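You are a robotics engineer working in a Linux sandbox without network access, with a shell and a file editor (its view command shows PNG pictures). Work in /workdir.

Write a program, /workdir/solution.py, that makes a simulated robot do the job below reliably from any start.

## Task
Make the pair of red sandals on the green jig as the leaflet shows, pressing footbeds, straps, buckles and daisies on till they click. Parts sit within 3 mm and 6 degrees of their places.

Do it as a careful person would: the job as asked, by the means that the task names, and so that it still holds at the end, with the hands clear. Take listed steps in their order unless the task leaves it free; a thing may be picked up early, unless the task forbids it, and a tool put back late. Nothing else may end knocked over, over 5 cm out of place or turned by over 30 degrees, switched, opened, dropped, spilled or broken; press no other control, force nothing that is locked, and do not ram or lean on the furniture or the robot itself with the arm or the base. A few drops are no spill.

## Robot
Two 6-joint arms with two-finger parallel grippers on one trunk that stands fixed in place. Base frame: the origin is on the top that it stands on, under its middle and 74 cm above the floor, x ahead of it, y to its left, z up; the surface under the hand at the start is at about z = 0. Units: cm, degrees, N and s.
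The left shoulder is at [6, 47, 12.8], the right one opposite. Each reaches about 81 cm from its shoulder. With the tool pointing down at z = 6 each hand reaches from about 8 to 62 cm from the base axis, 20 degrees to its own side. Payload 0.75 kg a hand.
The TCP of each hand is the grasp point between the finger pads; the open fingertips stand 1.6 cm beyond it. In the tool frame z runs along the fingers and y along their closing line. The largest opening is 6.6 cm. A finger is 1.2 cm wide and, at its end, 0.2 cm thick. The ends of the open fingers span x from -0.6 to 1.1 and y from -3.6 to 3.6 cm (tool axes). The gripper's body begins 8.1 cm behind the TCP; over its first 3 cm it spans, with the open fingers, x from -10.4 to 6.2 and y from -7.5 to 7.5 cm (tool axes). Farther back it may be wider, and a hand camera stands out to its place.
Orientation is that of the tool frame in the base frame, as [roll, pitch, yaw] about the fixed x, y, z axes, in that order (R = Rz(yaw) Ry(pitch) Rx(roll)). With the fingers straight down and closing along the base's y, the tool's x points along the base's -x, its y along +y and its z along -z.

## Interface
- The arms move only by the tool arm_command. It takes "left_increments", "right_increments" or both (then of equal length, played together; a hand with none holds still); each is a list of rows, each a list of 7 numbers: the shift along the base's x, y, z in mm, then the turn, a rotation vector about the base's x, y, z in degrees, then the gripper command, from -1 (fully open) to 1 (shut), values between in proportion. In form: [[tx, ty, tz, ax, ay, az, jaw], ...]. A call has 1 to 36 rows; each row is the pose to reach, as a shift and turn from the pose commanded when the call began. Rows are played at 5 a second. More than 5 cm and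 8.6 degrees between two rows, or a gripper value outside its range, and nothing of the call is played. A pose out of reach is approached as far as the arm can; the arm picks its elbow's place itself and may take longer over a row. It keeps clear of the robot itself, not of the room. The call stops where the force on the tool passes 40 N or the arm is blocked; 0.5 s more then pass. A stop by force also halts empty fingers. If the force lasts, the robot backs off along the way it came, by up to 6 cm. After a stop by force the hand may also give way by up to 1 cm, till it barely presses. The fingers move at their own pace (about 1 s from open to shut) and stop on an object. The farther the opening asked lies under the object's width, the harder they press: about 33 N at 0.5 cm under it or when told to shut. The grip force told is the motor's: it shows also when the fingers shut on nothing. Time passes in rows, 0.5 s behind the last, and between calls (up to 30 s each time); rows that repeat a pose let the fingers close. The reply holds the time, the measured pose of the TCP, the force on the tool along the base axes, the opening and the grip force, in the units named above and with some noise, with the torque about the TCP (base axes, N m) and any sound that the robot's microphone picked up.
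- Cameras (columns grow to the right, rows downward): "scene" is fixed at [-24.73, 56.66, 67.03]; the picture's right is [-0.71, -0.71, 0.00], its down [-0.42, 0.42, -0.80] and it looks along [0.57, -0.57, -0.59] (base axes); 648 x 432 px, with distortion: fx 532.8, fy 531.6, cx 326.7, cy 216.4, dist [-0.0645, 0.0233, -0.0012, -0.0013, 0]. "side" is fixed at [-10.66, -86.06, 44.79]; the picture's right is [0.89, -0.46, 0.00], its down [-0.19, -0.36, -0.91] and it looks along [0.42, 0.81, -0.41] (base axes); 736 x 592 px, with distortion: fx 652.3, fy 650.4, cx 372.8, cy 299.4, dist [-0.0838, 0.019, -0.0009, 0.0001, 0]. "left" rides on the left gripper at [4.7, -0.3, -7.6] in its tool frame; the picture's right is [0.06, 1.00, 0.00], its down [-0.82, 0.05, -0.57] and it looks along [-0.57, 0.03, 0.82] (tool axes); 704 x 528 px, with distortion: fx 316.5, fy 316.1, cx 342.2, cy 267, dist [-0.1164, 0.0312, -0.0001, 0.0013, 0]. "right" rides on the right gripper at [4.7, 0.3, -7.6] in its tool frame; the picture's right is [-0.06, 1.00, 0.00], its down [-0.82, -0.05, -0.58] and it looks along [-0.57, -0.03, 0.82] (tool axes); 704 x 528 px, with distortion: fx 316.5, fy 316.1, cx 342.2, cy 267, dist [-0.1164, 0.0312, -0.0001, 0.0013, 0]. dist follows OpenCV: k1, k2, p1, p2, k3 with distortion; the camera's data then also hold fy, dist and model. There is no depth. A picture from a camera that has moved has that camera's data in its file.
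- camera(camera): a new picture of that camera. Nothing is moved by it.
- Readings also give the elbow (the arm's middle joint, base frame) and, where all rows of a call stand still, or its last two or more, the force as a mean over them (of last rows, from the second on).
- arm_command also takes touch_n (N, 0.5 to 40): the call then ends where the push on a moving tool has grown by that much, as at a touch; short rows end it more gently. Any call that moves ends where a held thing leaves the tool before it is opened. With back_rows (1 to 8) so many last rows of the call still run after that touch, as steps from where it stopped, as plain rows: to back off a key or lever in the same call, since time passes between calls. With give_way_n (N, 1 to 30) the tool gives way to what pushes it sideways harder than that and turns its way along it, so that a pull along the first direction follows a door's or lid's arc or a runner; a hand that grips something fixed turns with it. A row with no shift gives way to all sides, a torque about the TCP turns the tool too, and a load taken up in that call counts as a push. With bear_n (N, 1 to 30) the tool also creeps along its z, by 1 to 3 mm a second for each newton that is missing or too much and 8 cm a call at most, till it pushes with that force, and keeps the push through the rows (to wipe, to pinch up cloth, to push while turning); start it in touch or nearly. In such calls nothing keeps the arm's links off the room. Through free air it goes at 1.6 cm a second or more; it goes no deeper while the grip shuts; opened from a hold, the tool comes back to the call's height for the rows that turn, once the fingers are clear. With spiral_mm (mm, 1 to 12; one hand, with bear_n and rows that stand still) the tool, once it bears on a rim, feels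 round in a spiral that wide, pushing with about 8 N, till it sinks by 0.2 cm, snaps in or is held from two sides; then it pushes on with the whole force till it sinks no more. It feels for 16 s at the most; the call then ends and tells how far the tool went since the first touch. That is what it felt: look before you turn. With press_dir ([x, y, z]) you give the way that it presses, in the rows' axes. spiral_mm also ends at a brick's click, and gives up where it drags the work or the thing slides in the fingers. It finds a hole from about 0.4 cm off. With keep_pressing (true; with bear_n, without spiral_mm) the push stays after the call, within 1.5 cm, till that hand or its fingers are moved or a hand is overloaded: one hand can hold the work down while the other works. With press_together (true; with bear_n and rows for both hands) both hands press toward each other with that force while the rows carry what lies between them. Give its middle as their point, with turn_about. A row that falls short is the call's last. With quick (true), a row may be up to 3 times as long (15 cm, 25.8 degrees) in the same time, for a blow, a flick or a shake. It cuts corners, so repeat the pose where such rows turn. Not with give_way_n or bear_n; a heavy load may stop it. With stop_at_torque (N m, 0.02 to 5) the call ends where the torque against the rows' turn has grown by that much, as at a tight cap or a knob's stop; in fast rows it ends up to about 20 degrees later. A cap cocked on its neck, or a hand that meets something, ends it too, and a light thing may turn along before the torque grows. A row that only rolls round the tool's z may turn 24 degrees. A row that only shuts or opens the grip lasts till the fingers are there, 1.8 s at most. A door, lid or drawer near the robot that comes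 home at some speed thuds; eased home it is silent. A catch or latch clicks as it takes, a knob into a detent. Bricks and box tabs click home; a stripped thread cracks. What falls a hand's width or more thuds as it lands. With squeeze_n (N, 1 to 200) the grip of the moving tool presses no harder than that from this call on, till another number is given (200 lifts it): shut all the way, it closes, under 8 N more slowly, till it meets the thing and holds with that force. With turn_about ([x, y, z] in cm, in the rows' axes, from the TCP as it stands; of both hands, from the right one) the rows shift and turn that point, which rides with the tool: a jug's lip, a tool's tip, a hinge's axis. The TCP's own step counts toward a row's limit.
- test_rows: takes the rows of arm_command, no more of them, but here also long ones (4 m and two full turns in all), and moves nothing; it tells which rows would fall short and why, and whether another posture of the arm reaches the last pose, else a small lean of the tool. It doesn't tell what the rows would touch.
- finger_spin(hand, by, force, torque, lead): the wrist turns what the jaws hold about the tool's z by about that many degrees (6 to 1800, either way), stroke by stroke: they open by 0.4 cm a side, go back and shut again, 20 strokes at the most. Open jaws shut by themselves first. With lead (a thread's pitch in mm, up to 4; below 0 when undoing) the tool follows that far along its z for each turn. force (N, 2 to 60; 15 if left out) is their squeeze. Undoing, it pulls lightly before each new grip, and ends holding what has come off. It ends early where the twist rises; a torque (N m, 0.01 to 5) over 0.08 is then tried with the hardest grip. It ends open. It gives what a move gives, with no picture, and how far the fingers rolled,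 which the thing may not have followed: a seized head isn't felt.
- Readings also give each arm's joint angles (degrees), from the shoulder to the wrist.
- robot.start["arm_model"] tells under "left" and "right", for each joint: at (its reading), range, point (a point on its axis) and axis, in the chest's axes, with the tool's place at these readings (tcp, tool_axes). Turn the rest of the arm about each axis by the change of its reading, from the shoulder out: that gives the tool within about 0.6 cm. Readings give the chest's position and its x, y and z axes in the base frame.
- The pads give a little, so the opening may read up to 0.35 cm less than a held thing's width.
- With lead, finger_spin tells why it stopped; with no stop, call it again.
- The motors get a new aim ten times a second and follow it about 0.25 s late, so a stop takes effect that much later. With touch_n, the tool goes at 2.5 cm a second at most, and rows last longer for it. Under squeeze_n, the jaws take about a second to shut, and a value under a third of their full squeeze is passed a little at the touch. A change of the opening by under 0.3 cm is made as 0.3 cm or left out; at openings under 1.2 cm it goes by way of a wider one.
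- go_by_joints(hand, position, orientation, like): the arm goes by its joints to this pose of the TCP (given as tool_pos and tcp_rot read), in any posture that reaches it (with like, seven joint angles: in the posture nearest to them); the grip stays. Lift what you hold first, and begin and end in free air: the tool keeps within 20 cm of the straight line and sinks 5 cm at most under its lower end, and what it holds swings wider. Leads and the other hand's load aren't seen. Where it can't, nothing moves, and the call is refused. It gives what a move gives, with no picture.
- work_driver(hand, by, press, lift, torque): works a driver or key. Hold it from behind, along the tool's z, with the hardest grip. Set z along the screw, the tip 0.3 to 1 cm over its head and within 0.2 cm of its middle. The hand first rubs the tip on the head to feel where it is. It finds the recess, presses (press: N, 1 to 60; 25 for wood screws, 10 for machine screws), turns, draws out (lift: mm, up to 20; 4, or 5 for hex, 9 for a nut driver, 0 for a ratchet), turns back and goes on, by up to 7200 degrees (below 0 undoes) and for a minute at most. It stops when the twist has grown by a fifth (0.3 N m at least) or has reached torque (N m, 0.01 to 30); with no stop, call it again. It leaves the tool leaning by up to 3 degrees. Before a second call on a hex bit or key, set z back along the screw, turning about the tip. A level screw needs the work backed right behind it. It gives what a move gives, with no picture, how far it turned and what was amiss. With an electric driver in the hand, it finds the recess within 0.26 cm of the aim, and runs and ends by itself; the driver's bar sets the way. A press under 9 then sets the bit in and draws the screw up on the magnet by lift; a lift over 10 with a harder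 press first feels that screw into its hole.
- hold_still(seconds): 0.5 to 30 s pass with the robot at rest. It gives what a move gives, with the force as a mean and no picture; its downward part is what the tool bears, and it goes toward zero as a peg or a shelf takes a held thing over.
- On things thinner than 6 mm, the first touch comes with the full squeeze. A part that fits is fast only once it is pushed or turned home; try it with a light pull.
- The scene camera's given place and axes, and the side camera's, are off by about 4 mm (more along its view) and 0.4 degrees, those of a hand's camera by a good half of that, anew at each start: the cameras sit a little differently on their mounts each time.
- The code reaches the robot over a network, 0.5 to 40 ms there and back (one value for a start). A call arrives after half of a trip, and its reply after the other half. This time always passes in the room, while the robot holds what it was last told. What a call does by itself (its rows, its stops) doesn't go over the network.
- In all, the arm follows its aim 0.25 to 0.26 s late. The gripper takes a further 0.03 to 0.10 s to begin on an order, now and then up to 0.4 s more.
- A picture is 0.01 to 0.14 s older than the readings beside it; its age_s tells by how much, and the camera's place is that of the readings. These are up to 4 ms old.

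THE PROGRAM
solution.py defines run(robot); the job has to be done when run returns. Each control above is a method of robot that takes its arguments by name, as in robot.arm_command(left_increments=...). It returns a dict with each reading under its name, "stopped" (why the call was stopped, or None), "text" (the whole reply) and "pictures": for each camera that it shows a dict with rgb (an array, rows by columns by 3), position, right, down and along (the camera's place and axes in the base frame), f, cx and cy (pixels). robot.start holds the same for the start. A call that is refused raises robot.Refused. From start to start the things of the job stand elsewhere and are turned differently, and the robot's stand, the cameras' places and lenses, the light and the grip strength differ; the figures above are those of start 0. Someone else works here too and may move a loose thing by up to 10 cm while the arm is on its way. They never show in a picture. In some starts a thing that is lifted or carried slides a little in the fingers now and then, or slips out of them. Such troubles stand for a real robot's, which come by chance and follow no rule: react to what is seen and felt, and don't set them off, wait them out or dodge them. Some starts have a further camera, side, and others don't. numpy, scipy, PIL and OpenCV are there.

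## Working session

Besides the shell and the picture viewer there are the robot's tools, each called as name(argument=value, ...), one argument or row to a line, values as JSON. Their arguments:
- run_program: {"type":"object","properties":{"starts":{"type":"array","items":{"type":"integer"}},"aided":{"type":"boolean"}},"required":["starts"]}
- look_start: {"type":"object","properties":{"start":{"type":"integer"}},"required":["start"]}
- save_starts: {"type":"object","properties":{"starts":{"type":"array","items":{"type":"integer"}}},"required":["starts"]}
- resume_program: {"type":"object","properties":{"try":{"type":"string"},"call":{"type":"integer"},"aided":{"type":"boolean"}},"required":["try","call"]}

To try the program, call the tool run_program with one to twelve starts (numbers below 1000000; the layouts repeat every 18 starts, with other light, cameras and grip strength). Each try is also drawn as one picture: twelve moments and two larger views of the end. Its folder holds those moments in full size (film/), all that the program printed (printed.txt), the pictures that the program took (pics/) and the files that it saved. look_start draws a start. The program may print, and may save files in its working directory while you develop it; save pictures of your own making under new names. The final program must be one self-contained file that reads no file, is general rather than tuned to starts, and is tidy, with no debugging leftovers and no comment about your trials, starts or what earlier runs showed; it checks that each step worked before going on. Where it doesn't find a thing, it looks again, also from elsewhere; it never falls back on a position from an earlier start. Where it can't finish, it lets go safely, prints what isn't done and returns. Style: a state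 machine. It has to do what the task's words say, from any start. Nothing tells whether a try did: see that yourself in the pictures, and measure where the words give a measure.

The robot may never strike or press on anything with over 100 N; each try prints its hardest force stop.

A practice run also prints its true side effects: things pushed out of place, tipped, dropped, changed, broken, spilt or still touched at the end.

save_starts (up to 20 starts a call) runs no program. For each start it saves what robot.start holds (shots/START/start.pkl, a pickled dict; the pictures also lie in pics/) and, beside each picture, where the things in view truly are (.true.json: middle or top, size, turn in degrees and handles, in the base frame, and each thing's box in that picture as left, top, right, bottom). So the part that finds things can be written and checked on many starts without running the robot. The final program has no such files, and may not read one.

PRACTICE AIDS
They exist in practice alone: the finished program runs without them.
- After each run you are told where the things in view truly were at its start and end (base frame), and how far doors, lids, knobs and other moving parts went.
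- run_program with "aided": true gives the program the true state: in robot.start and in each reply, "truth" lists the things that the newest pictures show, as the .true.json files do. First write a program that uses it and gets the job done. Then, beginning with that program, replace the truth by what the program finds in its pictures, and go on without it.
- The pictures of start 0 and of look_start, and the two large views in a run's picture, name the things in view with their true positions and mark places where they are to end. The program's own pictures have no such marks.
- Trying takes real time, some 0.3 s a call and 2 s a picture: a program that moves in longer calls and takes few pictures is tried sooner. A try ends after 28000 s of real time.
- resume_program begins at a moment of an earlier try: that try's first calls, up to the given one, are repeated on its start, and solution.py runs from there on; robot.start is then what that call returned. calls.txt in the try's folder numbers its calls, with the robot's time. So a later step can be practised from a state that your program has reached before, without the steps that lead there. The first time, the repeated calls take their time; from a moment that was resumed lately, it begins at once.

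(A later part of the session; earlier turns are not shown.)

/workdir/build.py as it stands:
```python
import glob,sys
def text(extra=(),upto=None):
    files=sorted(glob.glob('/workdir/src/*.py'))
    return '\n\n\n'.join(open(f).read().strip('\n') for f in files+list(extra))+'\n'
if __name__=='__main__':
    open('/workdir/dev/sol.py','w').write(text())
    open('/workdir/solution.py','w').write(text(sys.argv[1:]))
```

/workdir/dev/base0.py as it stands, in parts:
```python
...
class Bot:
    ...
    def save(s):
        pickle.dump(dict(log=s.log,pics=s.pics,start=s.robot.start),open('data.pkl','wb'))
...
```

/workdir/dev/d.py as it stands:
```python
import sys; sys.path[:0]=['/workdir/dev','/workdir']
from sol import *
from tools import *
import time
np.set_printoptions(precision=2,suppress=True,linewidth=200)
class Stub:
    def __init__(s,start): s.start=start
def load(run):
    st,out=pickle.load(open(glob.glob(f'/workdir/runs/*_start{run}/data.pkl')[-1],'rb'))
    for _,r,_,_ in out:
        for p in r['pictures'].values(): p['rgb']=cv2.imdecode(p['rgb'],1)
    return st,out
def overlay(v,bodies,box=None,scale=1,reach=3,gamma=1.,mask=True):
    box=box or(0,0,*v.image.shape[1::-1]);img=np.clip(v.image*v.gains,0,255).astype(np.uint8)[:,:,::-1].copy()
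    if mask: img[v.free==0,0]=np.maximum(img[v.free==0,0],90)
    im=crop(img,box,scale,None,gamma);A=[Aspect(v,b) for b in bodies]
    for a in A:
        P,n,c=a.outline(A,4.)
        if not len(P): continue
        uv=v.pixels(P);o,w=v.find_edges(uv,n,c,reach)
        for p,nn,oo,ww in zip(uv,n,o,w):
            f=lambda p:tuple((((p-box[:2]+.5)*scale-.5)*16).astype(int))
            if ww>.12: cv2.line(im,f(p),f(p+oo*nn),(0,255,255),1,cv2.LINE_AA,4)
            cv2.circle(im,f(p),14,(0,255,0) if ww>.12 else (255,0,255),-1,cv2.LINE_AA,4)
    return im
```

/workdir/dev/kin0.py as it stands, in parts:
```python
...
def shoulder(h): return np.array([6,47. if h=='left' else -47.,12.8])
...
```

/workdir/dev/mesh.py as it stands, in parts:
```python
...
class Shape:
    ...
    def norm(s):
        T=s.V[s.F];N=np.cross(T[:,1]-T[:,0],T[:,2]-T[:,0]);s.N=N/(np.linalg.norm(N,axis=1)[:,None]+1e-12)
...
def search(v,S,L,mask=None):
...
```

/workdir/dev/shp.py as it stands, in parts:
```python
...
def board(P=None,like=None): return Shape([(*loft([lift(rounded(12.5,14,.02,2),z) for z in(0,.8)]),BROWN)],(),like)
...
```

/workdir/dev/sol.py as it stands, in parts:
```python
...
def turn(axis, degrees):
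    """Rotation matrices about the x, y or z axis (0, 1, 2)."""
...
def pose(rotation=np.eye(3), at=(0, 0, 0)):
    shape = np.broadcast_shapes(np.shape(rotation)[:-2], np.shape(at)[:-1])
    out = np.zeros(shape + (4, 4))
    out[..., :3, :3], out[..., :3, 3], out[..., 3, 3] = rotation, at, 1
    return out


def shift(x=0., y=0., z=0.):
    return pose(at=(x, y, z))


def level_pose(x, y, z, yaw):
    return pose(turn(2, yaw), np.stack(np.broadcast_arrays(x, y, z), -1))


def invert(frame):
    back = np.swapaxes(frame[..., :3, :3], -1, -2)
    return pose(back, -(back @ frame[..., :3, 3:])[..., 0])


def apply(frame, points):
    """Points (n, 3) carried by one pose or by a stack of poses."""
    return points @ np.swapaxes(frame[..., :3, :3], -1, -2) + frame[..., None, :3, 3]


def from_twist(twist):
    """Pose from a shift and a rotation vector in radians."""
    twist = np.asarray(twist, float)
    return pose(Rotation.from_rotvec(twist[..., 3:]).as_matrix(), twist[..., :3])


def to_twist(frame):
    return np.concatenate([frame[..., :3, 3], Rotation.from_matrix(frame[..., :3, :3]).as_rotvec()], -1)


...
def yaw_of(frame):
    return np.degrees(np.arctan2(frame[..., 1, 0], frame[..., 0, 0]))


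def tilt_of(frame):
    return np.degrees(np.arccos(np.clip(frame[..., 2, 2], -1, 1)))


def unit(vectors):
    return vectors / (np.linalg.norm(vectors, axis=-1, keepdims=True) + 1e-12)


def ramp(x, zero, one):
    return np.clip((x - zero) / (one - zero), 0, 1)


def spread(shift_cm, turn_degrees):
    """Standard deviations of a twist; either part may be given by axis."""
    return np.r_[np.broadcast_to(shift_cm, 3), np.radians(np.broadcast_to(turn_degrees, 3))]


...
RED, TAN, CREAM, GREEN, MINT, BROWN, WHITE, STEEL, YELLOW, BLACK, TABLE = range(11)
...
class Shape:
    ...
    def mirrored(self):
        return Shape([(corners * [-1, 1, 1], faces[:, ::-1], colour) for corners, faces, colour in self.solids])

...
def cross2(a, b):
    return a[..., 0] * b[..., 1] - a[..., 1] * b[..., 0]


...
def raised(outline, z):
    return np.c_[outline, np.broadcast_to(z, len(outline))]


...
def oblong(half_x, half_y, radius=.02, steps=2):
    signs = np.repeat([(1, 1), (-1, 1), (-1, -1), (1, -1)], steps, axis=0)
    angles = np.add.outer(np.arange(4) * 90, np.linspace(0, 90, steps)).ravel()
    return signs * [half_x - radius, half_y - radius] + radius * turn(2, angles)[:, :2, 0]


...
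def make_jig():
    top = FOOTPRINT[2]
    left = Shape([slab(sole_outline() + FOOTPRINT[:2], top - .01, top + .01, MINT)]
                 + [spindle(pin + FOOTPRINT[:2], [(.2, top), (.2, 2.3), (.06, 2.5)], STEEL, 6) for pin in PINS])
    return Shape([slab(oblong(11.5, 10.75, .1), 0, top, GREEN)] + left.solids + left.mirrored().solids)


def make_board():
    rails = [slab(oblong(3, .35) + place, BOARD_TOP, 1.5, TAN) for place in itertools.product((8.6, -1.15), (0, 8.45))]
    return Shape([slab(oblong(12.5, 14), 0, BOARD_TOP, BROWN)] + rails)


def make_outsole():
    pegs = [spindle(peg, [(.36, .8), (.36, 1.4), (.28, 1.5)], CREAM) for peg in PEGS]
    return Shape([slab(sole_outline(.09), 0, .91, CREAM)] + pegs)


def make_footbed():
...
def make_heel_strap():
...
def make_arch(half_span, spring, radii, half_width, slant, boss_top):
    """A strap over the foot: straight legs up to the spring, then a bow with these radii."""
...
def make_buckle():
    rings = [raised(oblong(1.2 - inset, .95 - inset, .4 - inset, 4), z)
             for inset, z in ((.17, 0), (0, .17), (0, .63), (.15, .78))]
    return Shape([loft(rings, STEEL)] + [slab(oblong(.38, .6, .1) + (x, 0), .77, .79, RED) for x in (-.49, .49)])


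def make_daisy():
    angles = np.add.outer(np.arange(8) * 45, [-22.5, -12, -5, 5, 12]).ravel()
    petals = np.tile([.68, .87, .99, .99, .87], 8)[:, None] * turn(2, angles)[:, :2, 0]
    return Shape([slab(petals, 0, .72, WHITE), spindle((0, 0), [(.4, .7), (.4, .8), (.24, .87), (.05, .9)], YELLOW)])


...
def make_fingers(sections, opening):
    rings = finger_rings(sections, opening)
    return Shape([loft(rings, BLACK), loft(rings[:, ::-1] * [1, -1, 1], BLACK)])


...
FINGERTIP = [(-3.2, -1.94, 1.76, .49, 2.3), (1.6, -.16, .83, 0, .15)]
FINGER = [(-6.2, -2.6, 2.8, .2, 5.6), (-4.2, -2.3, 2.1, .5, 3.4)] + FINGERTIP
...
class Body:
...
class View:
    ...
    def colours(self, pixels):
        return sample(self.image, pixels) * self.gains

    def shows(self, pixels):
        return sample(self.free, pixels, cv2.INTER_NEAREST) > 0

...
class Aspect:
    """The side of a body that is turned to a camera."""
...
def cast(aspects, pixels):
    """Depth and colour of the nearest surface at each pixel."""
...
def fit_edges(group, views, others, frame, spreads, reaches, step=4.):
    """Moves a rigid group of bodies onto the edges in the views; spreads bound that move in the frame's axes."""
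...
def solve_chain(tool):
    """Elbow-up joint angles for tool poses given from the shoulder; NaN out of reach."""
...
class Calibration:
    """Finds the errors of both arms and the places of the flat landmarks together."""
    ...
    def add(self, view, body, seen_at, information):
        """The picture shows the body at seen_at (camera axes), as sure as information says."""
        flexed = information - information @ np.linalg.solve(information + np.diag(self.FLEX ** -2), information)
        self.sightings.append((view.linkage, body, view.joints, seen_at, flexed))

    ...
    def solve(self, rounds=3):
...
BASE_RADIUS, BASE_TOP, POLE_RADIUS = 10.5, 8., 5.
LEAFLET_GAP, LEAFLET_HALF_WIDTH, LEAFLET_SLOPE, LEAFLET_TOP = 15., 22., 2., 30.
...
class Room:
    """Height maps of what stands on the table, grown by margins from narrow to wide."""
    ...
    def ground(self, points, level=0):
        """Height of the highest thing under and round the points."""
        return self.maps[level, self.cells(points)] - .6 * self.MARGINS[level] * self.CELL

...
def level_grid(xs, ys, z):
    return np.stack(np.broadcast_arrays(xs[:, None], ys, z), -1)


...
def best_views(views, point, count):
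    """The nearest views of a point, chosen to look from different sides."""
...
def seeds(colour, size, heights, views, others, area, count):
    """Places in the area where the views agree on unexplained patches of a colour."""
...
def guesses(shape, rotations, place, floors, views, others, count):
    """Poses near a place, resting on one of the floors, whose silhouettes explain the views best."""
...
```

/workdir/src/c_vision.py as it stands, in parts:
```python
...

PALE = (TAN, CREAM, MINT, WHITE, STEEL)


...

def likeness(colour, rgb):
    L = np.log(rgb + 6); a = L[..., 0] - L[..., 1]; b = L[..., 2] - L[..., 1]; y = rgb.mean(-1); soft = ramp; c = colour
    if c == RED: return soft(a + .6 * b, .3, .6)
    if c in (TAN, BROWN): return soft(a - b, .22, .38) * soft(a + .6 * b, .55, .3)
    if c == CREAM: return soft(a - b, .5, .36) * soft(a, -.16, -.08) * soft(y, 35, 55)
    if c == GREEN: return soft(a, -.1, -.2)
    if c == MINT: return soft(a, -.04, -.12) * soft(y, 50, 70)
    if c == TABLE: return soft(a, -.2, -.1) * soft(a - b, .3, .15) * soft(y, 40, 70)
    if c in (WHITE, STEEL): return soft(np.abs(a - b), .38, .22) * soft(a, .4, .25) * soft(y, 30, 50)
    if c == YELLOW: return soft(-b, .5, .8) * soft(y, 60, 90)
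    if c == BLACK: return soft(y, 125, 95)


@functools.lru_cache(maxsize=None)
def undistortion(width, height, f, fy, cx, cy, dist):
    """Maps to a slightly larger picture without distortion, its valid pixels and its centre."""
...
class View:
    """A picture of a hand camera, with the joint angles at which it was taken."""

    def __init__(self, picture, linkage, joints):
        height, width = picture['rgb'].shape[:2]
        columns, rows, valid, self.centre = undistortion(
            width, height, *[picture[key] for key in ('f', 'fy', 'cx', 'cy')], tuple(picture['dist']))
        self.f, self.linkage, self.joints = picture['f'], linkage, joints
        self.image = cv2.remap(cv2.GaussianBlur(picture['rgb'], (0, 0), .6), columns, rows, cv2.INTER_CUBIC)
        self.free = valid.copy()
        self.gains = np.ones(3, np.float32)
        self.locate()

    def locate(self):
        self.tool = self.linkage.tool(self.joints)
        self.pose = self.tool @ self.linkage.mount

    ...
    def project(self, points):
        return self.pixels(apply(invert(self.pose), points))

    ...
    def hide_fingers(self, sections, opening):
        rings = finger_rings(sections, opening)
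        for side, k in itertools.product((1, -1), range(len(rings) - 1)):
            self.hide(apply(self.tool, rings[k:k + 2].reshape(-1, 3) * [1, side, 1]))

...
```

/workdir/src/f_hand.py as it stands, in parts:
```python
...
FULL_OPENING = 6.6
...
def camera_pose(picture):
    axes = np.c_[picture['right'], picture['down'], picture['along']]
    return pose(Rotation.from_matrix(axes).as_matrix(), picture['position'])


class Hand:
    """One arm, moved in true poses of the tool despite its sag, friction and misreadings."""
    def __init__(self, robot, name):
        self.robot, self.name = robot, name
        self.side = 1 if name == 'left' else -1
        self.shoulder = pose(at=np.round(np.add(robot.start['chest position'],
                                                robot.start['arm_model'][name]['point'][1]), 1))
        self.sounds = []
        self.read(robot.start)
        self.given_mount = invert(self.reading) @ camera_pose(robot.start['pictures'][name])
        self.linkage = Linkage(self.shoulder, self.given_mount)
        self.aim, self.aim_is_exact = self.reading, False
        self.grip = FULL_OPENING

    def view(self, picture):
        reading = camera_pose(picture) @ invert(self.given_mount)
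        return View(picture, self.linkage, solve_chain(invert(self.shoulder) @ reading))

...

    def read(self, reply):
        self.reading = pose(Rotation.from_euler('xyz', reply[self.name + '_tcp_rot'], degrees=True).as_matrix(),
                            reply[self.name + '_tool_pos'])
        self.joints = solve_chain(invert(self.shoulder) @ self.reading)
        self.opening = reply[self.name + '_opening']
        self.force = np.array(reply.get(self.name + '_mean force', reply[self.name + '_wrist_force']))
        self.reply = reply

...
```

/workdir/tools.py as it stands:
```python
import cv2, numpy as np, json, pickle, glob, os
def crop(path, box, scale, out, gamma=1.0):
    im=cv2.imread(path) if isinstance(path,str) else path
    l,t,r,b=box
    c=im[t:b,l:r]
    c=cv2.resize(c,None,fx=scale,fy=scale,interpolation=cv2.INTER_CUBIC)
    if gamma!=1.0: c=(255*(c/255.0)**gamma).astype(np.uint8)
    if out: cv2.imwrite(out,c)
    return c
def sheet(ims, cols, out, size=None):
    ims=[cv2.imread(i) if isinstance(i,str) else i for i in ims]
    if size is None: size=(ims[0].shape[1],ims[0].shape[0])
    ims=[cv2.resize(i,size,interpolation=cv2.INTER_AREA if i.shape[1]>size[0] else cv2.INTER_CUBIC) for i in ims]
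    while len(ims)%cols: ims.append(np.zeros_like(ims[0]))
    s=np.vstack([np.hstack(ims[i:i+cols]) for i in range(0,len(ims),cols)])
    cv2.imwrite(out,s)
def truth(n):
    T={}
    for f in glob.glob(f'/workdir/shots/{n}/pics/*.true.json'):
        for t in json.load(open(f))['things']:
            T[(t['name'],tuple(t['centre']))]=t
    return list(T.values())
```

```bash
cd /workdir/dev; cat > kinds.py <<'E'
from d import *
SH=dict(outsole=make_outsole(),footbed=make_footbed(),heel=make_heel_strap(),instep=make_arch(2.535,1.3,[2.62,2.92,3.24,3.22,2.95,2.82,2.75,2.68,2.58],1.1,.21,4.83),toe=make_arch(3.02,1.2,[3.06,3.02,2.69,2.34,2.14,2.15,2.32,2.63,2.96],.8,.25,3.81),buckle=make_buckle(),daisy=make_daisy())
E
cat > c1.py <<'E'
from kinds import *
names='RED TAN CREAM GREEN MINT BROWN WHITE STEEL YELLOW BLACK TABLE'.split()
rows=[]
for n in (126,127,128,132,133,135,139):
    V,marks,tr=pickle.load(open(f'/workdir/tmp/s{n}.pkl','rb'))
    J=[t for t in tr if t['name']=='sandal jig'][0];G=marks[0].pose@invert(level_pose(*J['centre'][:2],0,J['yaw']))
    B=[];skip=[]
    for t in tr:
        k=[k for k in SH if k in t['name']]
        if not k: continue
        c=apply(G,np.array([t['centre']]))[0]
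        if t['tilt']>2: skip.append(c);continue
        s=SH[k[0]] if c[1]>marks[0].pose[1,3] else SH[k[0]].mirrored()
        B.append(Body(s,G@level_pose(*t['centre'][:2],t['centre'][2]-t['size'][2]/2,t['yaw'])))
    for b in B:
        f=fit_edges([b],best_views(V,b.middle,4),marks+B,b.pose,spread((.3,.3,.1),(1,1,3)),(8,4,2));b.pose=f.carry@b.pose
    for iv,v in enumerate(V):
        uv=np.stack(np.meshgrid(np.arange(0,764,2.),np.arange(0,572,2.)),-1);ok=v.shows(uv)
        lab=np.full(ok.shape,-1);A=[Aspect(v,b) for b in marks+B];P=uv[ok];lab[ok]=np.concatenate([cast(A,P[i:i+8000])[1] for i in range(0,len(P),8000)])
        ray=raised(((uv-v.centre)/v.f).reshape(-1,2),1)@v.pose[:3,:3].T;g=(v.pose[:3,3]-ray*(v.pose[2,3]-1)/ray[:,2:]).reshape(*ok.shape,3)
        good=(g[...,0]>2)&(g[...,0]<marks[1].pose[0,3]+14)&(abs(g[...,1])<50)&(np.hypot(g[...,0]-6,abs(g[...,1])-47)>17)&(np.hypot(g[...,0],g[...,1])>10)&(unit(-ray)[:,2].reshape(ok.shape)>.55)
        for c in skip: good&=np.linalg.norm(g[...,:2]-c[:2],axis=-1)>5
        rgb=v.colours(uv)
        for c in range(11):
            m=(lab==c)&good;m=ndimage.binary_erosion(m,np.ones((2,2)) if c in(WHITE,STEEL,YELLOW,RED) else np.ones((3,3)))
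            X=rgb[m]
            if len(X)>(3 if c==YELLOW else 10): X=X[np.random.permutation(len(X))[:300]];rows.append(np.c_[X,np.full((len(X),4),[n,iv//12,iv,c])])
np.save('/workdir/tmp/col.npy',np.vstack(rows))
E
python c1.py; python - <<'E'
import numpy as np
np.set_printoptions(precision=2,suppress=True,linewidth=200)
D=np.load('/workdir/tmp/col.npy');names='RED TAN CREAM GREEN MINT BROWN WHITE STEEL YELLOW BLACK TABLE'.split()
L=np.log(D[:,:3]+6);F=np.c_[L.mean(1),L[:,0]-L[:,1],L[:,2]-L[:,1]]
for n in np.unique(D[:,3]):
  for h in (0,1):
    m=(D[:,3]==n)&(D[:,4]==h);s=f'{int(n)}{h}'
    for c in(10,5,3,2,0): s+=f' {names[c][:3]}{np.median(F[m&(D[:,6]==c)],0)}'
    print(s,'| table by view',np.array([np.median(F[m&(D[:,6]==10)&(D[:,5]==i),0]) for i in np.unique(D[m&(D[:,6]==10),5])]).round(1)[:12:2])
E
```

```text
1260 TAB[ 5.1  -0.05 -0.01] BRO[ 4.34  0.2  -0.21] GRE[ 4.46 -0.23 -0.06] CRE[ 5.34  0.02 -0.11] RED[ 4.06  0.85 -0.08] | table by view [5.4 5.2 5.2 5.1 5.  5. ]
1261 TAB[ 5.16 -0.05 -0.05] BRO[ 4.32  0.21 -0.27] GRE[ 4.45 -0.24 -0.1 ] CRE[ 5.31  0.02 -0.15] RED[ 4.09  0.87 -0.13] | table by view [5.2 5.1 5.2 5.3 5.1 5.1]
1270 TAB[ 5.14 -0.08  0.  ] BRO[ 4.32  0.16 -0.2 ] GRE[ 4.44 -0.26 -0.04] CRE[ 5.29 -0.01 -0.1 ] RED[ 4.14  0.82 -0.06] | table by view [5.2 5.2 5.2 5.2 5.1 5. ]
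1271 TAB[ 5.24 -0.05  0.01] BRO[ 4.44  0.2  -0.19] GRE[ 4.55 -0.23 -0.03] CRE[ 5.39  0.03 -0.09] RED[ 4.32  0.86 -0.05] | table by view [5.4 5.2 5.3 5.3 5.3 5.2]
1280 TAB[ 5.23 -0.09 -0.01] BRO[ 4.4   0.16 -0.22] GRE[ 4.61 -0.25 -0.05] CRE[ 5.43 -0.01 -0.1 ] RED[ 4.16  0.79 -0.09] | table by view [5.5 5.3 5.2 5.2 5.2 5.3]
1281 TAB[ 5.23 -0.06 -0.01] BRO[ 4.43  0.19 -0.22] GRE[ 4.54 -0.26 -0.06] CRE[ 5.37  0.01 -0.11] RED[ 4.04  0.88 -0.08] | table by view [5.3 5.2 5.3 5.2 5.3 5.2]
1320 TAB[ 5.14 -0.07 -0.02] BRO[ 4.34  0.17 -0.22] GRE[ 4.4  -0.26 -0.07] CRE[ 5.28  0.   -0.12] RED[ 4.38  0.83 -0.08] | table by view [5.1 5.1 5.2 5.2 5.2 5.1]
1321 TAB[ 5.16 -0.04 -0.05] BRO[ 4.32  0.21 -0.26] GRE[ 4.47 -0.22 -0.09] CRE[ 5.31  0.03 -0.14] RED[ 4.23  0.84 -0.12] | table by view [5.2 5.1 5.3 5.2 5.1 5. ]
1330 TAB[ 5.32 -0.08 -0.07] BRO[ 4.5   0.16 -0.27] GRE[ 4.62 -0.27 -0.12] CRE[ 5.48 -0.01 -0.15] RED[ 4.35  0.79 -0.15] | table by view [5.4 5.3 5.4 5.3 5.4 5.3]
1331 TAB[ 5.23 -0.03 -0.07] BRO[ 4.47  0.22 -0.28] GRE[ 4.62 -0.2  -0.12] CRE[ 5.44  0.04 -0.16] RED[ 4.4   0.93 -0.13] | table by view [5.3 5.3 5.3 5.2 5.2 5.1]
1350 TAB[ 5.4  -0.08 -0.02] BRO[ 4.61  0.16 -0.22] GRE[ 4.75 -0.25 -0.06] CRE[ 5.51 -0.01 -0.07] RED[ 4.4   0.88 -0.08] | table by view [5.5 5.4 5.4 5.5 5.4 5.3]
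1351 TAB[ 5.26 -0.04 -0.04] BRO[ 4.48  0.21 -0.24] GRE[ 4.64 -0.22 -0.08] CRE[ 5.41  0.03 -0.11] RED[ 4.41  0.91 -0.1 ] | table by view [5.4 5.3 5.3 5.2 5.3 5.2]
1390 TAB[ 5.21 -0.02 -0.05] BRO[ 4.41  0.23 -0.25] GRE[ 4.61 -0.18 -0.09] CRE[ 5.41  0.05 -0.15] RED[ 4.35  0.88 -0.12] | table by view [5.4 5.3 5.2 5.3 5.  5.2]
1391 TAB[ 5.02 -0.02 -0.06] BRO[ 4.21  0.23 -0.27] GRE[ 4.34 -0.21 -0.11] CRE[ 5.19  0.05 -0.16] RED[ 4.16  0.93 -0.13] | table by view [5.  5.1 5.1 5.  5.  4.9]
```

```bash
cd /workdir/dev; python - <<'E'
import numpy as np,cv2
np.set_printoptions(precision=2,suppress=True,linewidth=200)
D=np.load('/workdir/tmp/col.npy');names='RED TAN CREAM GREEN MINT BROWN WHITE STEEL YELLOW BLACK TABLE'.split()
X=D[:,:3].copy()
for n in np.unique(D[:,3]):
  for h in (0,1):
    m=(D[:,3]==n)&(D[:,4]==h);X[m]*=180/np.median(X[m&(D[:,6]==10)],0)
L=np.log(X+6);F=np.c_[L[:,1]-np.log(186),L[:,0]-L[:,1],L[:,2]-L[:,1]]
col=[(0,0,255),(60,160,230),(170,240,255),(0,120,0),(150,255,150),(20,60,130),(255,255,255),(255,150,100),(0,255,255),0,(160,160,160)]
im=np.zeros((500,1500,3),np.uint8)
for c in (10,3,4,5,1,2,0,7,6,8):
    f=F[D[:,6]==c];print(names[c].ljust(7),len(f),*[np.percentile(f[:,k],[1,10,50,90,99]) for k in range(3)]);f=f[np.random.permutation(len(f))[:2500]]
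    for k,(u,v) in enumerate(((f[:,1]*250+130,f[:,2]*-330+100),(f[:,1]*250+630,f[:,0]*-180+80),(f[:,2]*330+1400,f[:,0]*-180+80))):
        im[np.clip(v,0,499).astype(int),np.clip(u,500*k,500*k+499).astype(int)]=col[c]
cv2.imwrite('/workdir/tmp/a.png',im)
E
```

```text
TABLE   50400 [-0.44 -0.18  0.    0.12  0.24] [-0.02 -0.01 -0.    0.01  0.02] [-0.02 -0.01  0.    0.01  0.02]
GREEN   46394 [-1.61 -1.19 -0.59 -0.42 -0.26] [-0.27 -0.24 -0.18 -0.12 -0.02] [-0.1  -0.07 -0.05 -0.02 -0.01]
MINT    38203 [-0.44 -0.26 -0.15 -0.04  0.04] [-0.18 -0.17 -0.15 -0.13 -0.11] [-0.09 -0.08 -0.07 -0.06 -0.05]
BROWN   50400 [-1.59 -1.05 -0.82 -0.66 -0.27] [0.15 0.22 0.25 0.28 0.3 ] [-0.29 -0.25 -0.21 -0.17 -0.12]
TAN     38183 [-1.26 -0.8  -0.23 -0.07  0.06] [0.14 0.16 0.2  0.24 0.28] [-0.38 -0.31 -0.25 -0.14 -0.1 ]
CREAM   43998 [-0.92 -0.02  0.16  0.26  0.33] [0.04 0.07 0.07 0.08 0.12] [-0.18 -0.11 -0.09 -0.07  0.01]
RED     34527 [-2.32 -1.95 -1.2  -0.7  -0.28] [0.3  0.58 0.91 1.17 1.29] [-0.25 -0.16 -0.07 -0.01  0.01]
STEEL   5584 [-1.09 -0.71 -0.26  0.04  0.26] [-0.16 -0.03  0.04  0.18  0.47] [-0.08 -0.02  0.01  0.03  0.04]
WHITE   2996 [-1.1  -0.4   0.11  0.28  0.39] [-0.    0.05  0.06  0.08  0.14] [-0.23 -0.07 -0.03  0.    0.02]
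YELLOW  460 [-1.09 -0.14  0.01  0.13  0.21] [-0.01  0.14  0.2   0.23  0.25] [-1.24 -1.04 -0.77 -0.46 -0.02]
```

View /workdir/tmp/a.png

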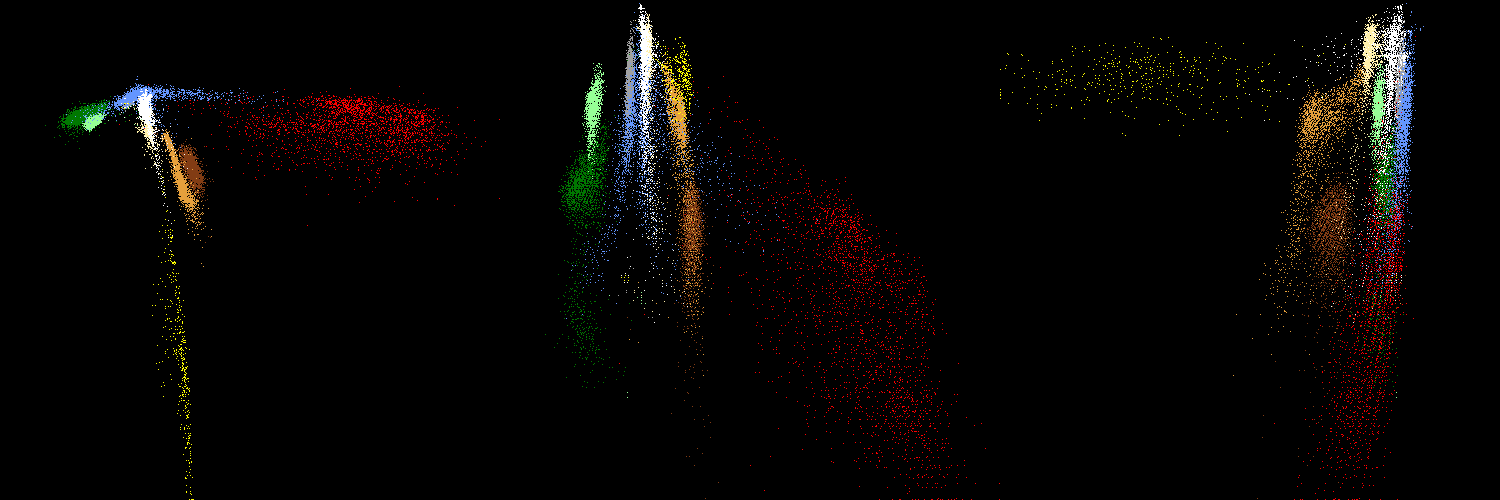

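```bash
cd /workdir; python - <<'E'
s=open('src/c_vision.py').read()
a=s.index('def likeness');b=s.index('@functools.lru_cache(maxsize=None)\ndef undistortion')
s=s[:a]+'''def likeness(colour, rgb):
    """How well balanced pixels fit a colour, from 0 to 1."""
    red, green, blue = np.moveaxis(np.log((rgb + 6) / (TABLE_GREY + 6)), -1, 0)
    traits = green, red - green, blue - green
    return np.max([np.prod([ramp(trait, a, b) * ramp(trait, d, c) for trait, (a, b, c, d) in zip(traits, box)], 0)
                   for box in LOOKS[colour]], 0)


'''+s[b:]
s=s.replace('''PALE = (TAN, CREAM, MINT, WHITE, STEEL)
''','''TABLE_GREY = 180
PALE = (TAN, CREAM, MINT, WHITE, STEEL)
ANY = (-9, -8, 8, 9)
# Soft limits of log green, log red over green and log blue over green, against the table's colour.
LOOKS = {
    RED: [(ANY, (.3, .6, 8, 9), (-.6, -.4, 8, 9))],
    TAN: [((-.85, -.45, 8, 9), (.08, .14, .29, .42), (-.55, -.42, -.12, -.06)),
          (ANY, (.08, .14, .29, .42), (-.55, -.42, -.3, -.22))],
    CREAM: [((-1.6, -1, 8, 9), (-.02, .04, .11, .17), (-.26, -.17, -.06, -.02)),
            ((.15, .3, 8, 9), (-.05, -.01, .11, .17), (-.26, -.17, 0, .04))],
    GREEN: [((-9, -8, -.45, -.1), (-.45, -.33, -.1, -.04), (-.2, -.13, 0, .06))],
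    MINT: [((-.75, -.35, 8, 9), (-.27, -.2, -.1, -.04), (-.17, -.11, -.03, .02))],
    BROWN: [((-9, -8, -.6, -.2), (.08, .17, .32, .45), (-.42, -.32, -.13, -.05))],
    WHITE: [((-1.4, -.8, 8, 9), (.005, .045, .11, .2), (-.2, -.09, .02, .07))],
    STEEL: [((-1.6, -1, 8, 9), (-.13, -.05, .14, .35), (-.12, -.05, .06, .12))],
    YELLOW: [((-1.6, -1, 8, 9), (0, .1, .35, .5), (-9, -8, -.6, -.38))],
    BLACK: [((-9, -8, -.9, -.4), ANY, ANY)],
    TABLE: [((-1.6, -1, 8, 9), (-.08, -.03, .02, .06), (-.08, -.03, .03, .08))],
}
''')
s=s.replace("def __init__(self, picture, linkage, joints):","def __init__(self, picture, linkage, joints, gains):")
s=s.replace("self.f, self.linkage, self.joints = picture['f'], linkage, joints","self.f, self.linkage, self.joints, self.gains = picture['f'], linkage, joints, gains")
s=s.replace("        self.gains = np.ones(3, np.float32)\n","")
open('src/c_vision.py','w').write(s)
s=open('src/f_hand.py').read()
a=s.index('    def view(self');b=s.index('    def read(self')
s=s[:a]+'''    def view(self):
        picture = self.robot.camera(camera=self.name)['pictures'][self.name]
        reading = camera_pose(picture) @ invert(self.given_mount)
        return View(picture, self.linkage, solve_chain(invert(self.shoulder) @ reading), self.gains)

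    def learn_camera(self, views):
        """Balances the colours on the bare table, and finds the camera's mount from the fingers' edges."""
        grid = level_grid(np.arange(8, 17, .5), self.side * np.arange(0, 28, .5), 0)
        rgb = np.vstack([view.colours(view.project(grid))[view.shows(view.project(grid))] for view in views])
        self.gains *= TABLE_GREY / np.median(rgb[rgb.min(1) > .5 * np.percentile(rgb, 90)], 0)
        mounts = []
        for view in map(copy.copy, views):
            view.free = view.free.copy()
            view.hide_fingers(FINGER[:-1], self.opening)
            fingers = Body(make_fingers(FINGERTIP, self.opening), view.tool)
            fit = fit_edges([fingers], [view], [], view.pose, spread(.3, .5), (20, 14, 10, 6, 3, 2), 3.)
            mounts.append((fit.share, to_twist(invert(self.linkage.mount) @ invert(fit.carry @ view.tool) @ view.pose)))
        best = sorted(mounts, key=lambda mount: -mount[0])[:5]
        self.linkage.mount = self.linkage.mount @ from_twist(np.median([twist for _, twist in best], 0))
        for view in views:
            view.locate()
            view.hide_fingers(FINGER, self.opening)

'''+s[b:]
s=s.replace("        self.grip = FULL_OPENING\n","        self.grip, self.gains = FULL_OPENING, np.ones(3, np.float32)\n")
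open('src/f_hand.py','w').write(s)
E
cat > src/h_parts.py <<'E'
# ---------------------------------------------------------------- parts

@dataclass(eq=False)
class Kind:
    name: str
    shape: Shape
    colour: int  # what to look for
    seat: tuple  # its place on the left footprint
    folds: int  # how many turns about z look the same
    leans: list  # turns about x and y in which it may be found


UPRIGHT, FLAT = [(0, 0)], [(0, 0), (90, 0), (-90, 0), (112, 0), (-112, 0)]
TUMBLED = [(0, 0), (90, 0), (-90, 0), (0, 90), (0, -90), (180, 0)]
KINDS = [
    Kind('outsole', make_outsole(), CREAM, (0, 0, 0), 1, UPRIGHT),
    Kind('footbed', make_footbed(), TAN, (0, 0, .91), 1, UPRIGHT),
    Kind('heel strap', make_heel_strap(), RED, (0, -6.12, 1.76), 1, TUMBLED),
    Kind('instep strap', make_arch(2.535, 1.3, [2.62, 2.92, 3.24, 3.22, 2.95, 2.82, 2.75, 2.68, 2.58], 1.1, .21, 4.83),
         RED, (-.1, -.5, 1.76), 1, FLAT),
    Kind('toe strap', make_arch(3.02, 1.2, [3.06, 3.02, 2.69, 2.34, 2.14, 2.15, 2.32, 2.63, 2.96], .8, .25, 3.81),
         RED, (.04, 3.63, 1.76), 1, FLAT),
    Kind('buckle', make_buckle(), RED, (-.39, -.5, 6.6), 2,
         [(0, 0), (30, 0), (0, 30), (22, 22), (22, -22), (90, 0), (0, 90), (180, 0)]),
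    Kind('daisy', make_daisy(), WHITE, (-.25, 3.63, 5.57), 8, [(0, 0), (35, 0), (60, 0), (90, 0), (180, 0)]),
]


class Part(Body):
    def __init__(self, kind, side):
        super().__init__(kind.shape if side > 0 else kind.shape.mirrored(), None)
        self.kind, self.side = kind, side
        self.name = ('left ' if side > 0 else 'right ') + kind.name
        self.views = []  # the pictures taken since it last moved
        self.on_jig = None  # its pose on the jig, once it is seated

    def rotations(self):
        """The ways it may lie, for a search."""
        leans = np.array([turn(0, x) @ turn(1, y) for x, y in self.kind.leans])
        return (turn(2, np.arange(0, 360, 12))[:, None] @ leans).reshape(-1, 3, 3)
E
cat > src/i_bench.py <<'E'
# ---------------------------------------------------------------- the bench

WORK_AREA = ((-4, 60), (-56, 56))


class Bench:
    """What is known about the things on the table."""

    def __init__(self, hands):
        self.hands, self.calibration, self.views = hands, Calibration(), []
        self.jig = Body(make_jig(), None)
        self.boards = {1: Body(make_board(), None), -1: Body(make_board().mirrored(), None)}
        self.parts = [Part(kind, side) for kind in KINDS for side in (1, -1)]

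    @property
    def landmarks(self):
        return [body for body in (self.jig, *self.boards.values()) if body.pose is not None]

    @property
    def bodies(self):
        return self.landmarks + [part for part in self.parts if part.pose is not None]

    def leaflet(self):
        """The middle of the leaflet's lower edge, just behind the boards."""
        places = np.array([board.pose[:2, 3] for board in self.boards.values()])
        return places[:, 0].mean() + LEAFLET_GAP, places[:, 1].mean()

    def room(self, without=None):
        return Room([body for body in self.bodies if body is not without],
                    [hand.shoulder[:3, 3] for hand in self.hands], self.leaflet())

    def calibrate(self):
        self.calibration.solve()
        for view in self.views:
            view.locate()
        for part in self.parts:
            if part.on_jig is not None:
                part.pose = self.jig.pose @ part.on_jig

    def sight(self, view, landmark, reaches, doubt):
        """Fits a landmark in one view, whose pose may be off by about doubt cm, for the calibration."""
        fit = fit_edges([landmark], [view], self.bodies, view.pose, spread(doubt, 2 * doubt), reaches, 6.)
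        if fit.count > 12 and fit.share > .45:
            self.calibration.add(view, landmark, invert(view.pose) @ fit.carry @ landmark.pose, fit.information)
        return fit

    def spot(self, landmark, colour, yaws, views, area):
        """Finds a landmark in the first view that shows it well, however far that view's pose is off."""
        for view in views:
            trials = []
            for place in seeds(colour, landmark.shape.radius, [1.], [view], [], area, 1):
                for _, guess in guesses(landmark.shape, turn(2, yaws), place, [0], [view], [], 8):
                    fit = fit_edges([Body(landmark.shape, guess)], [view], [], view.pose, spread(1.5, 4),
                                    (28, 20, 12, 8, 5, 3), 6.)
                    trials.append((fit.share * (fit.count > 100), fit.carry @ guess, fit.information))
            share, seen, information = max(trials, key=lambda trial: trial[0], default=(0, None, None))
            if share > (.7 if landmark is self.jig else .45):
                if landmark.pose is None:
                    landmark.pose = level_pose(*seen[:2, 3], 0, yaw_of(seen))
                self.calibration.add(view, landmark, invert(view.pose) @ seen, information)
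                self.calibrate()
                return True
        return False

    def find_landmarks(self, hand, views):
        """Calibrates an arm on the jig and on its own board; False if one of them isn't found."""
        for landmark, colour, yaws, middle in ((self.jig, GREEN, np.arange(0, 360, 10), 0),
                                               (self.boards[hand.side], BROWN, np.arange(-120, -59, 6), 28)):
            centre = np.array([33, middle * hand.side, 1])
            ranked = sorted(views, key=lambda view: -view.shows(view.project(
                level_grid(np.arange(-12, 13), np.arange(-12, 13), 0) + centre)).sum()
                / np.linalg.norm(view.pose[:3, 3] - centre) ** .5)
            if not self.spot(landmark, colour, yaws, ranked[:4], centre[:2, None] + (-22, 22)):
                return False
            for view in ranked[:6]:
                self.sight(view, landmark, (24, 16, 10, 6, 3), 1.)
                self.calibrate()
        return True

    def recalibrate(self, reaches):
        self.calibration.sightings.clear()
        for view, landmark in itertools.product(self.views, self.landmarks):
            self.sight(view, landmark, reaches, .3)
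        self.calibrate()

    def refine(self, part, reaches=(6, 3, 2), doubt=spread(.3, 6), count=4):
        """Fits a part's pose to its best views."""
        fit = fit_edges([part], best_views(part.views, part.middle, count), self.bodies,
                        part.pose @ shift(*part.shape.middle), doubt, reaches, min(4., 1.5 * part.shape.radius))
        part.pose = fit.carry @ part.pose
        return fit

    def find(self, part, views, area):
        """Searches these views for a part, within the area; it has no pose afterwards if it isn't there."""
        part.pose, part.on_jig, part.views = None, None, list(views)
        others, room, size = self.bodies, self.room(), part.shape.radius
        trials = []
        for place in seeds(part.kind.colour, size, np.arange(.6, min(5, 3 * size), .7), views, others, area, 8):
            grounds = room.ground(raised(place + oblong(size / 2, size / 2, size / 3), 0)).round(1)
            if np.median(grounds) < BASE_TOP - .5:
                floors = np.unique(np.percentile(grounds, [0, 50, 100], method='nearest').clip(0, np.median(grounds) + .9))
                trials += guesses(part.shape, part.rotations(), place, floors,
                                  best_views(views, np.r_[place, 2], 5), others, 6)
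        best, best_merit = None, .0
        log = []
        for score, part.pose in sorted(trials, key=lambda trial: -trial[0])[:14]:
            fit = self.refine(part, (8, 5, 3, 2), spread(.5, 12), 5)
            merit = fit.share
            log.append((round(score, 1), round(fit.share, 2)))
            if merit > best_merit:
                best, best_merit = part.pose, merit
        part.pose, part.log = best, log
        return best is not None
E
python build.py; cat > dev/f2.py <<'E'
from d import *
class Replay:
    def __init__(s,st,out): s.start=st;s.q={h:[r for hh,r,_,_ in out if hh==h] for h in('left','right')}
    def camera(s,camera): return s.q[camera].pop(0)
def survey(n):
    st,out=load(n);R=Replay(st,out);H=[Hand(R,h) for h in('left','right')];b=Bench(H);tr={}
    for _,r,_,_ in out:
        for t in r['truth']: tr[t['name'],tuple(t['centre'])]=t
    for h in H:
        W=[h.view() for _ in range(len(R.q[h.name]))];h.learn_camera(W);b.views+=W
        if not b.find_landmarks(h,W): print('no landmarks',n,h.name)
    b.recalibrate((10,6,3));b.recalibrate((4,2))
    b.truth=list(tr.values());J=[t for t in b.truth if 'jig' in t['name']][0]
    return b
def gauge(b):
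    A=[];B=[]
    for t in b.truth:
        if 'jig' in t['name']: A.append(t['centre'][:2]);B.append(b.jig.pose[:2,3])
        if 'board' in t['name']: A.append(t['centre'][:2]);B.append(b.boards[1 if 'left' in t['name'] else -1].pose[:2,3])
    A=np.array(A);B=np.array(B);a=A-A.mean(0);c=B-B.mean(0);yaw=np.degrees(np.arctan2(cross2(a,c).sum(),(a*c).sum()))
    return level_pose(*B.mean(0),0,yaw)@shift(*-A.mean(0))
def error(b,p,G):
    T=invert(G)@p.pose;c=apply(T,p.shape.middle[None])[0]
    ts=[t for t in b.truth if p.kind.name in t['name'] and (t['centre'][1]>0)==(p.side>0)]
    if not ts: return None,c
    t=ts[0];per=360/p.kind.folds;dy=(yaw_of(T)-t['yaw']+per/2)%per-per/2
    return np.r_[c-t['centre'],dy,tilt_of(T)-t['tilt']],t
RUNS=(126,127,128,132,133,135,137,138,139)
if __name__=='__main__':
    for n in [int(a) for a in sys.argv[1:]] or RUNS:
        t=time.time();b=survey(n);G=gauge(b);t1=time.time()
        for p in b.parts:
            y=b.leaflet()[1];b.find(p,[v for v in b.views if v.linkage is b.hands[p.side<0].linkage],(WORK_AREA[0],sorted((y+8*p.side,56*p.side))))
        print(n,len(b.calibration.sightings),'t',round(t1-t),round(time.time()-t1))
        for p in b.parts:
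            if p.pose is None: print('   ',p.name,'NOT FOUND');continue
            f=b.refine(p);e,tt=error(b,p,G)
            if e is None or abs(e[:3]).max()>.2 or abs(e[3:]).max()>4 or f.share<.65: print('   ',p.name,e,round(f.share,2),tt if e is None else tt['tilt'],' '.join(f'{a:.1f}/{c:.2f}' for a,c in p.log[:8]))
        for h in b.hands: h.robot=None
        pickle.dump(b,open(f'/workdir/tmp/b{n}.pkl','wb'))
E
cd dev; export OMP_NUM_THREADS=1; (python f2.py 126 127 128 132 133 > ../tmp/o1.txt 2>&1 &  python f2.py 135 137 138 139 > ../tmp/o2.txt 2>&1; wait); cat ../tmp/o1.txt ../tmp/o2.txt
```

```text
126 54 t 3 46
    left outsole [ 0.11 -0.05  0.32 -0.15 10.32] 0.81 0 72.0/0.79 68.9/0.79 67.6/0.34 63.6/0.35 53.9/0.32 51.6/0.39 37.1/0.23 33.6/0.18
    left toe strap [-0.03  0.22 -0.02  0.09  1.53] 0.83 112 8.7/0.84 7.5/0.53 6.7/0.84 5.4/0.53 5.1/0.53 4.2/0.83 4.1/0.47 3.8/0.82
    right buckle [ 0.02 -0.17  0.07  0.99  4.42] 0.89 0 4.3/0.91 4.3/0.90 4.3/0.90 4.2/0.91 3.5/0.91 3.5/0.90 3.3/0.90 3.3/0.91
    left daisy NOT FOUND
    right daisy NOT FOUND
127 55 t 3 46
    right instep strap [-0.06 -0.19  0.13  0.11  0.69] 0.59 0 14.5/0.57 12.9/0.38 11.0/0.59 10.3/0.27 9.6/0.31 8.6/0.55 8.0/0.22 7.3/0.11
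    right toe strap [-0.08 -0.25 -0.05  0.39  0.45] 0.91 90 7.0/0.91 6.7/0.91 5.5/0.59 5.1/0.61 3.7/0.91 3.5/0.45 3.4/0.59 3.4/0.48
    right buckle NOT FOUND
    left daisy NOT FOUND
    right daisy NOT FOUND
128 55 t 4 51
    left buckle [-0.07  0.11  0.03  0.59  5.16] 0.77 0 4.4/0.75 4.3/0.75 3.7/0.74 3.4/0.65 3.4/0.65 3.3/0.70 2.0/0.23 2.0/0.23
    left daisy NOT FOUND
    right daisy NOT FOUND
132 48 t 3 42
    left toe strap [ 0.02  0.13  0.07 -0.29  0.25] 0.57 0 11.3/0.60 10.1/0.41 7.5/0.40 7.3/0.60 6.5/0.35 5.0/0.27 2.9/0.24 2.9/0.20
    right toe strap [-0.1  -0.21  0.05 -0.02  3.67] 0.71 90 7.7/0.71 7.3/0.45 7.0/0.72 5.9/0.45 5.6/0.70 5.3/0.63 5.0/0.51 5.0/0.66
    left daisy NOT FOUND
    right daisy NOT FOUND
133 52 t 5 51
    right toe strap [-0.04 -0.21  0.01 -0.31  0.3 ] 0.88 90 6.8/0.90 6.0/0.91 5.7/0.90 5.2/0.62 5.0/0.59 4.3/0.61 3.9/0.88 2.5/0.41
    left buckle [ 0.02  0.19  0.08 -0.62  4.09] 0.87 0 4.3/0.89 4.3/0.89 3.6/0.89 3.3/0.83 3.3/0.82 3.2/0.89
    left daisy [ -6.31 -23.6    2.27 -20.06  33.71] 0.17 32 0.2/0.11 0.2/0.17 0.2/0.20 0.2/0.15 0.2/0.15 0.1/0.12 0.1/0.12 0.1/0.10
    right daisy NOT FOUND
135 53 t 4 46
    right instep strap [-0.06 -0.13  0.06 -0.08  0.13] 0.63 0 14.0/0.66 13.5/0.48 11.0/0.65 9.9/0.40 7.7/0.34 7.2/0.23 6.7/0.42 6.1/0.21
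    right toe strap [-0.14 -0.22  0.01 -0.31  1.06] 0.83 102 5.9/0.85 5.8/0.85 4.7/0.47 4.4/0.58 3.4/0.85 3.1/0.85 2.6/0.60 2.5/0.41
    left daisy [ -7.71 -21.05   0.88 -14.27 174.12] 0.25 0 1.0/0.12 1.0/0.11 1.0/0.12 1.0/0.13 1.0/0.09 1.0/0.08 1.0/0.11 1.0/0.09
    right daisy NOT FOUND
137 52 t 3 49
    right toe strap [ 0.   -0.21 -0.01 -0.09  0.57] 0.91 90 5.8/0.91 5.6/0.91 4.8/0.56 4.6/0.55 3.2/0.85 3.0/0.49 2.5/0.32 2.0/0.56
    right buckle [-0.06 -0.22  0.01 -0.73  2.08] 0.8 38 2.6/0.81 2.1/0.79 2.1/0.60 2.1/0.61 2.1/0.81 2.0/0.76
    left daisy NOT FOUND
    right daisy NOT FOUND
138 55 t 3 57
    left instep strap [-0.03  0.17  0.08  0.18  0.47] 0.63 0 15.2/0.69 13.9/0.47 12.3/0.67 10.8/0.39 7.4/0.27 7.0/0.25 6.5/0.48 5.5/0.29
    left buckle [-0.01  0.2  -0.05 -0.9   2.24] 0.76 0 3.6/0.76 3.6/0.75 3.4/0.26 3.3/0.24 3.3/0.18 3.2/0.19 3.1/0.76 3.0/0.16
    left daisy NOT FOUND
    right daisy NOT FOUND
139 53 t 4 52
    right instep strap [-0.07 -0.19  0.07  0.27  0.23] 0.64 0 15.7/0.65 14.5/0.43 9.8/0.69 9.3/0.29 8.6/0.18 8.5/0.38 8.3/0.38 7.6/0.22
    left daisy NOT FOUND
    right daisy NOT FOUND
```

```bash
cd /workdir/dev; cat >> d.py <<'E'
def closeup(v,b,bodies,size=330,pad=12,gamma=.7,reach=3):
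    uv=v.project(apply(b.pose,b.shape.corners));c=(uv.min(0)+uv.max(0))/2;half=int(np.ptp(uv,axis=0).max()/2+pad);x,y=max(int(c[0])-half,0),max(int(c[1])-half,0)
    return cv2.resize(overlay(v,bodies,(x,y,x+2*half,y+2*half),size/2/half,reach,gamma),(size,size))
E
python - <<'E'
from d import *
ims=[]
for n,k in((127,7),(132,8),(127,3)):
    b=pickle.load(open(f'/workdir/tmp/b{n}.pkl','rb'));p=b.parts[k]
    ims+=[closeup(v,p,b.bodies) for v in best_views(p.views,p.middle,4)]
sheet(ims,4,'/workdir/tmp/a.png')
E
```

```text
(no output)
```

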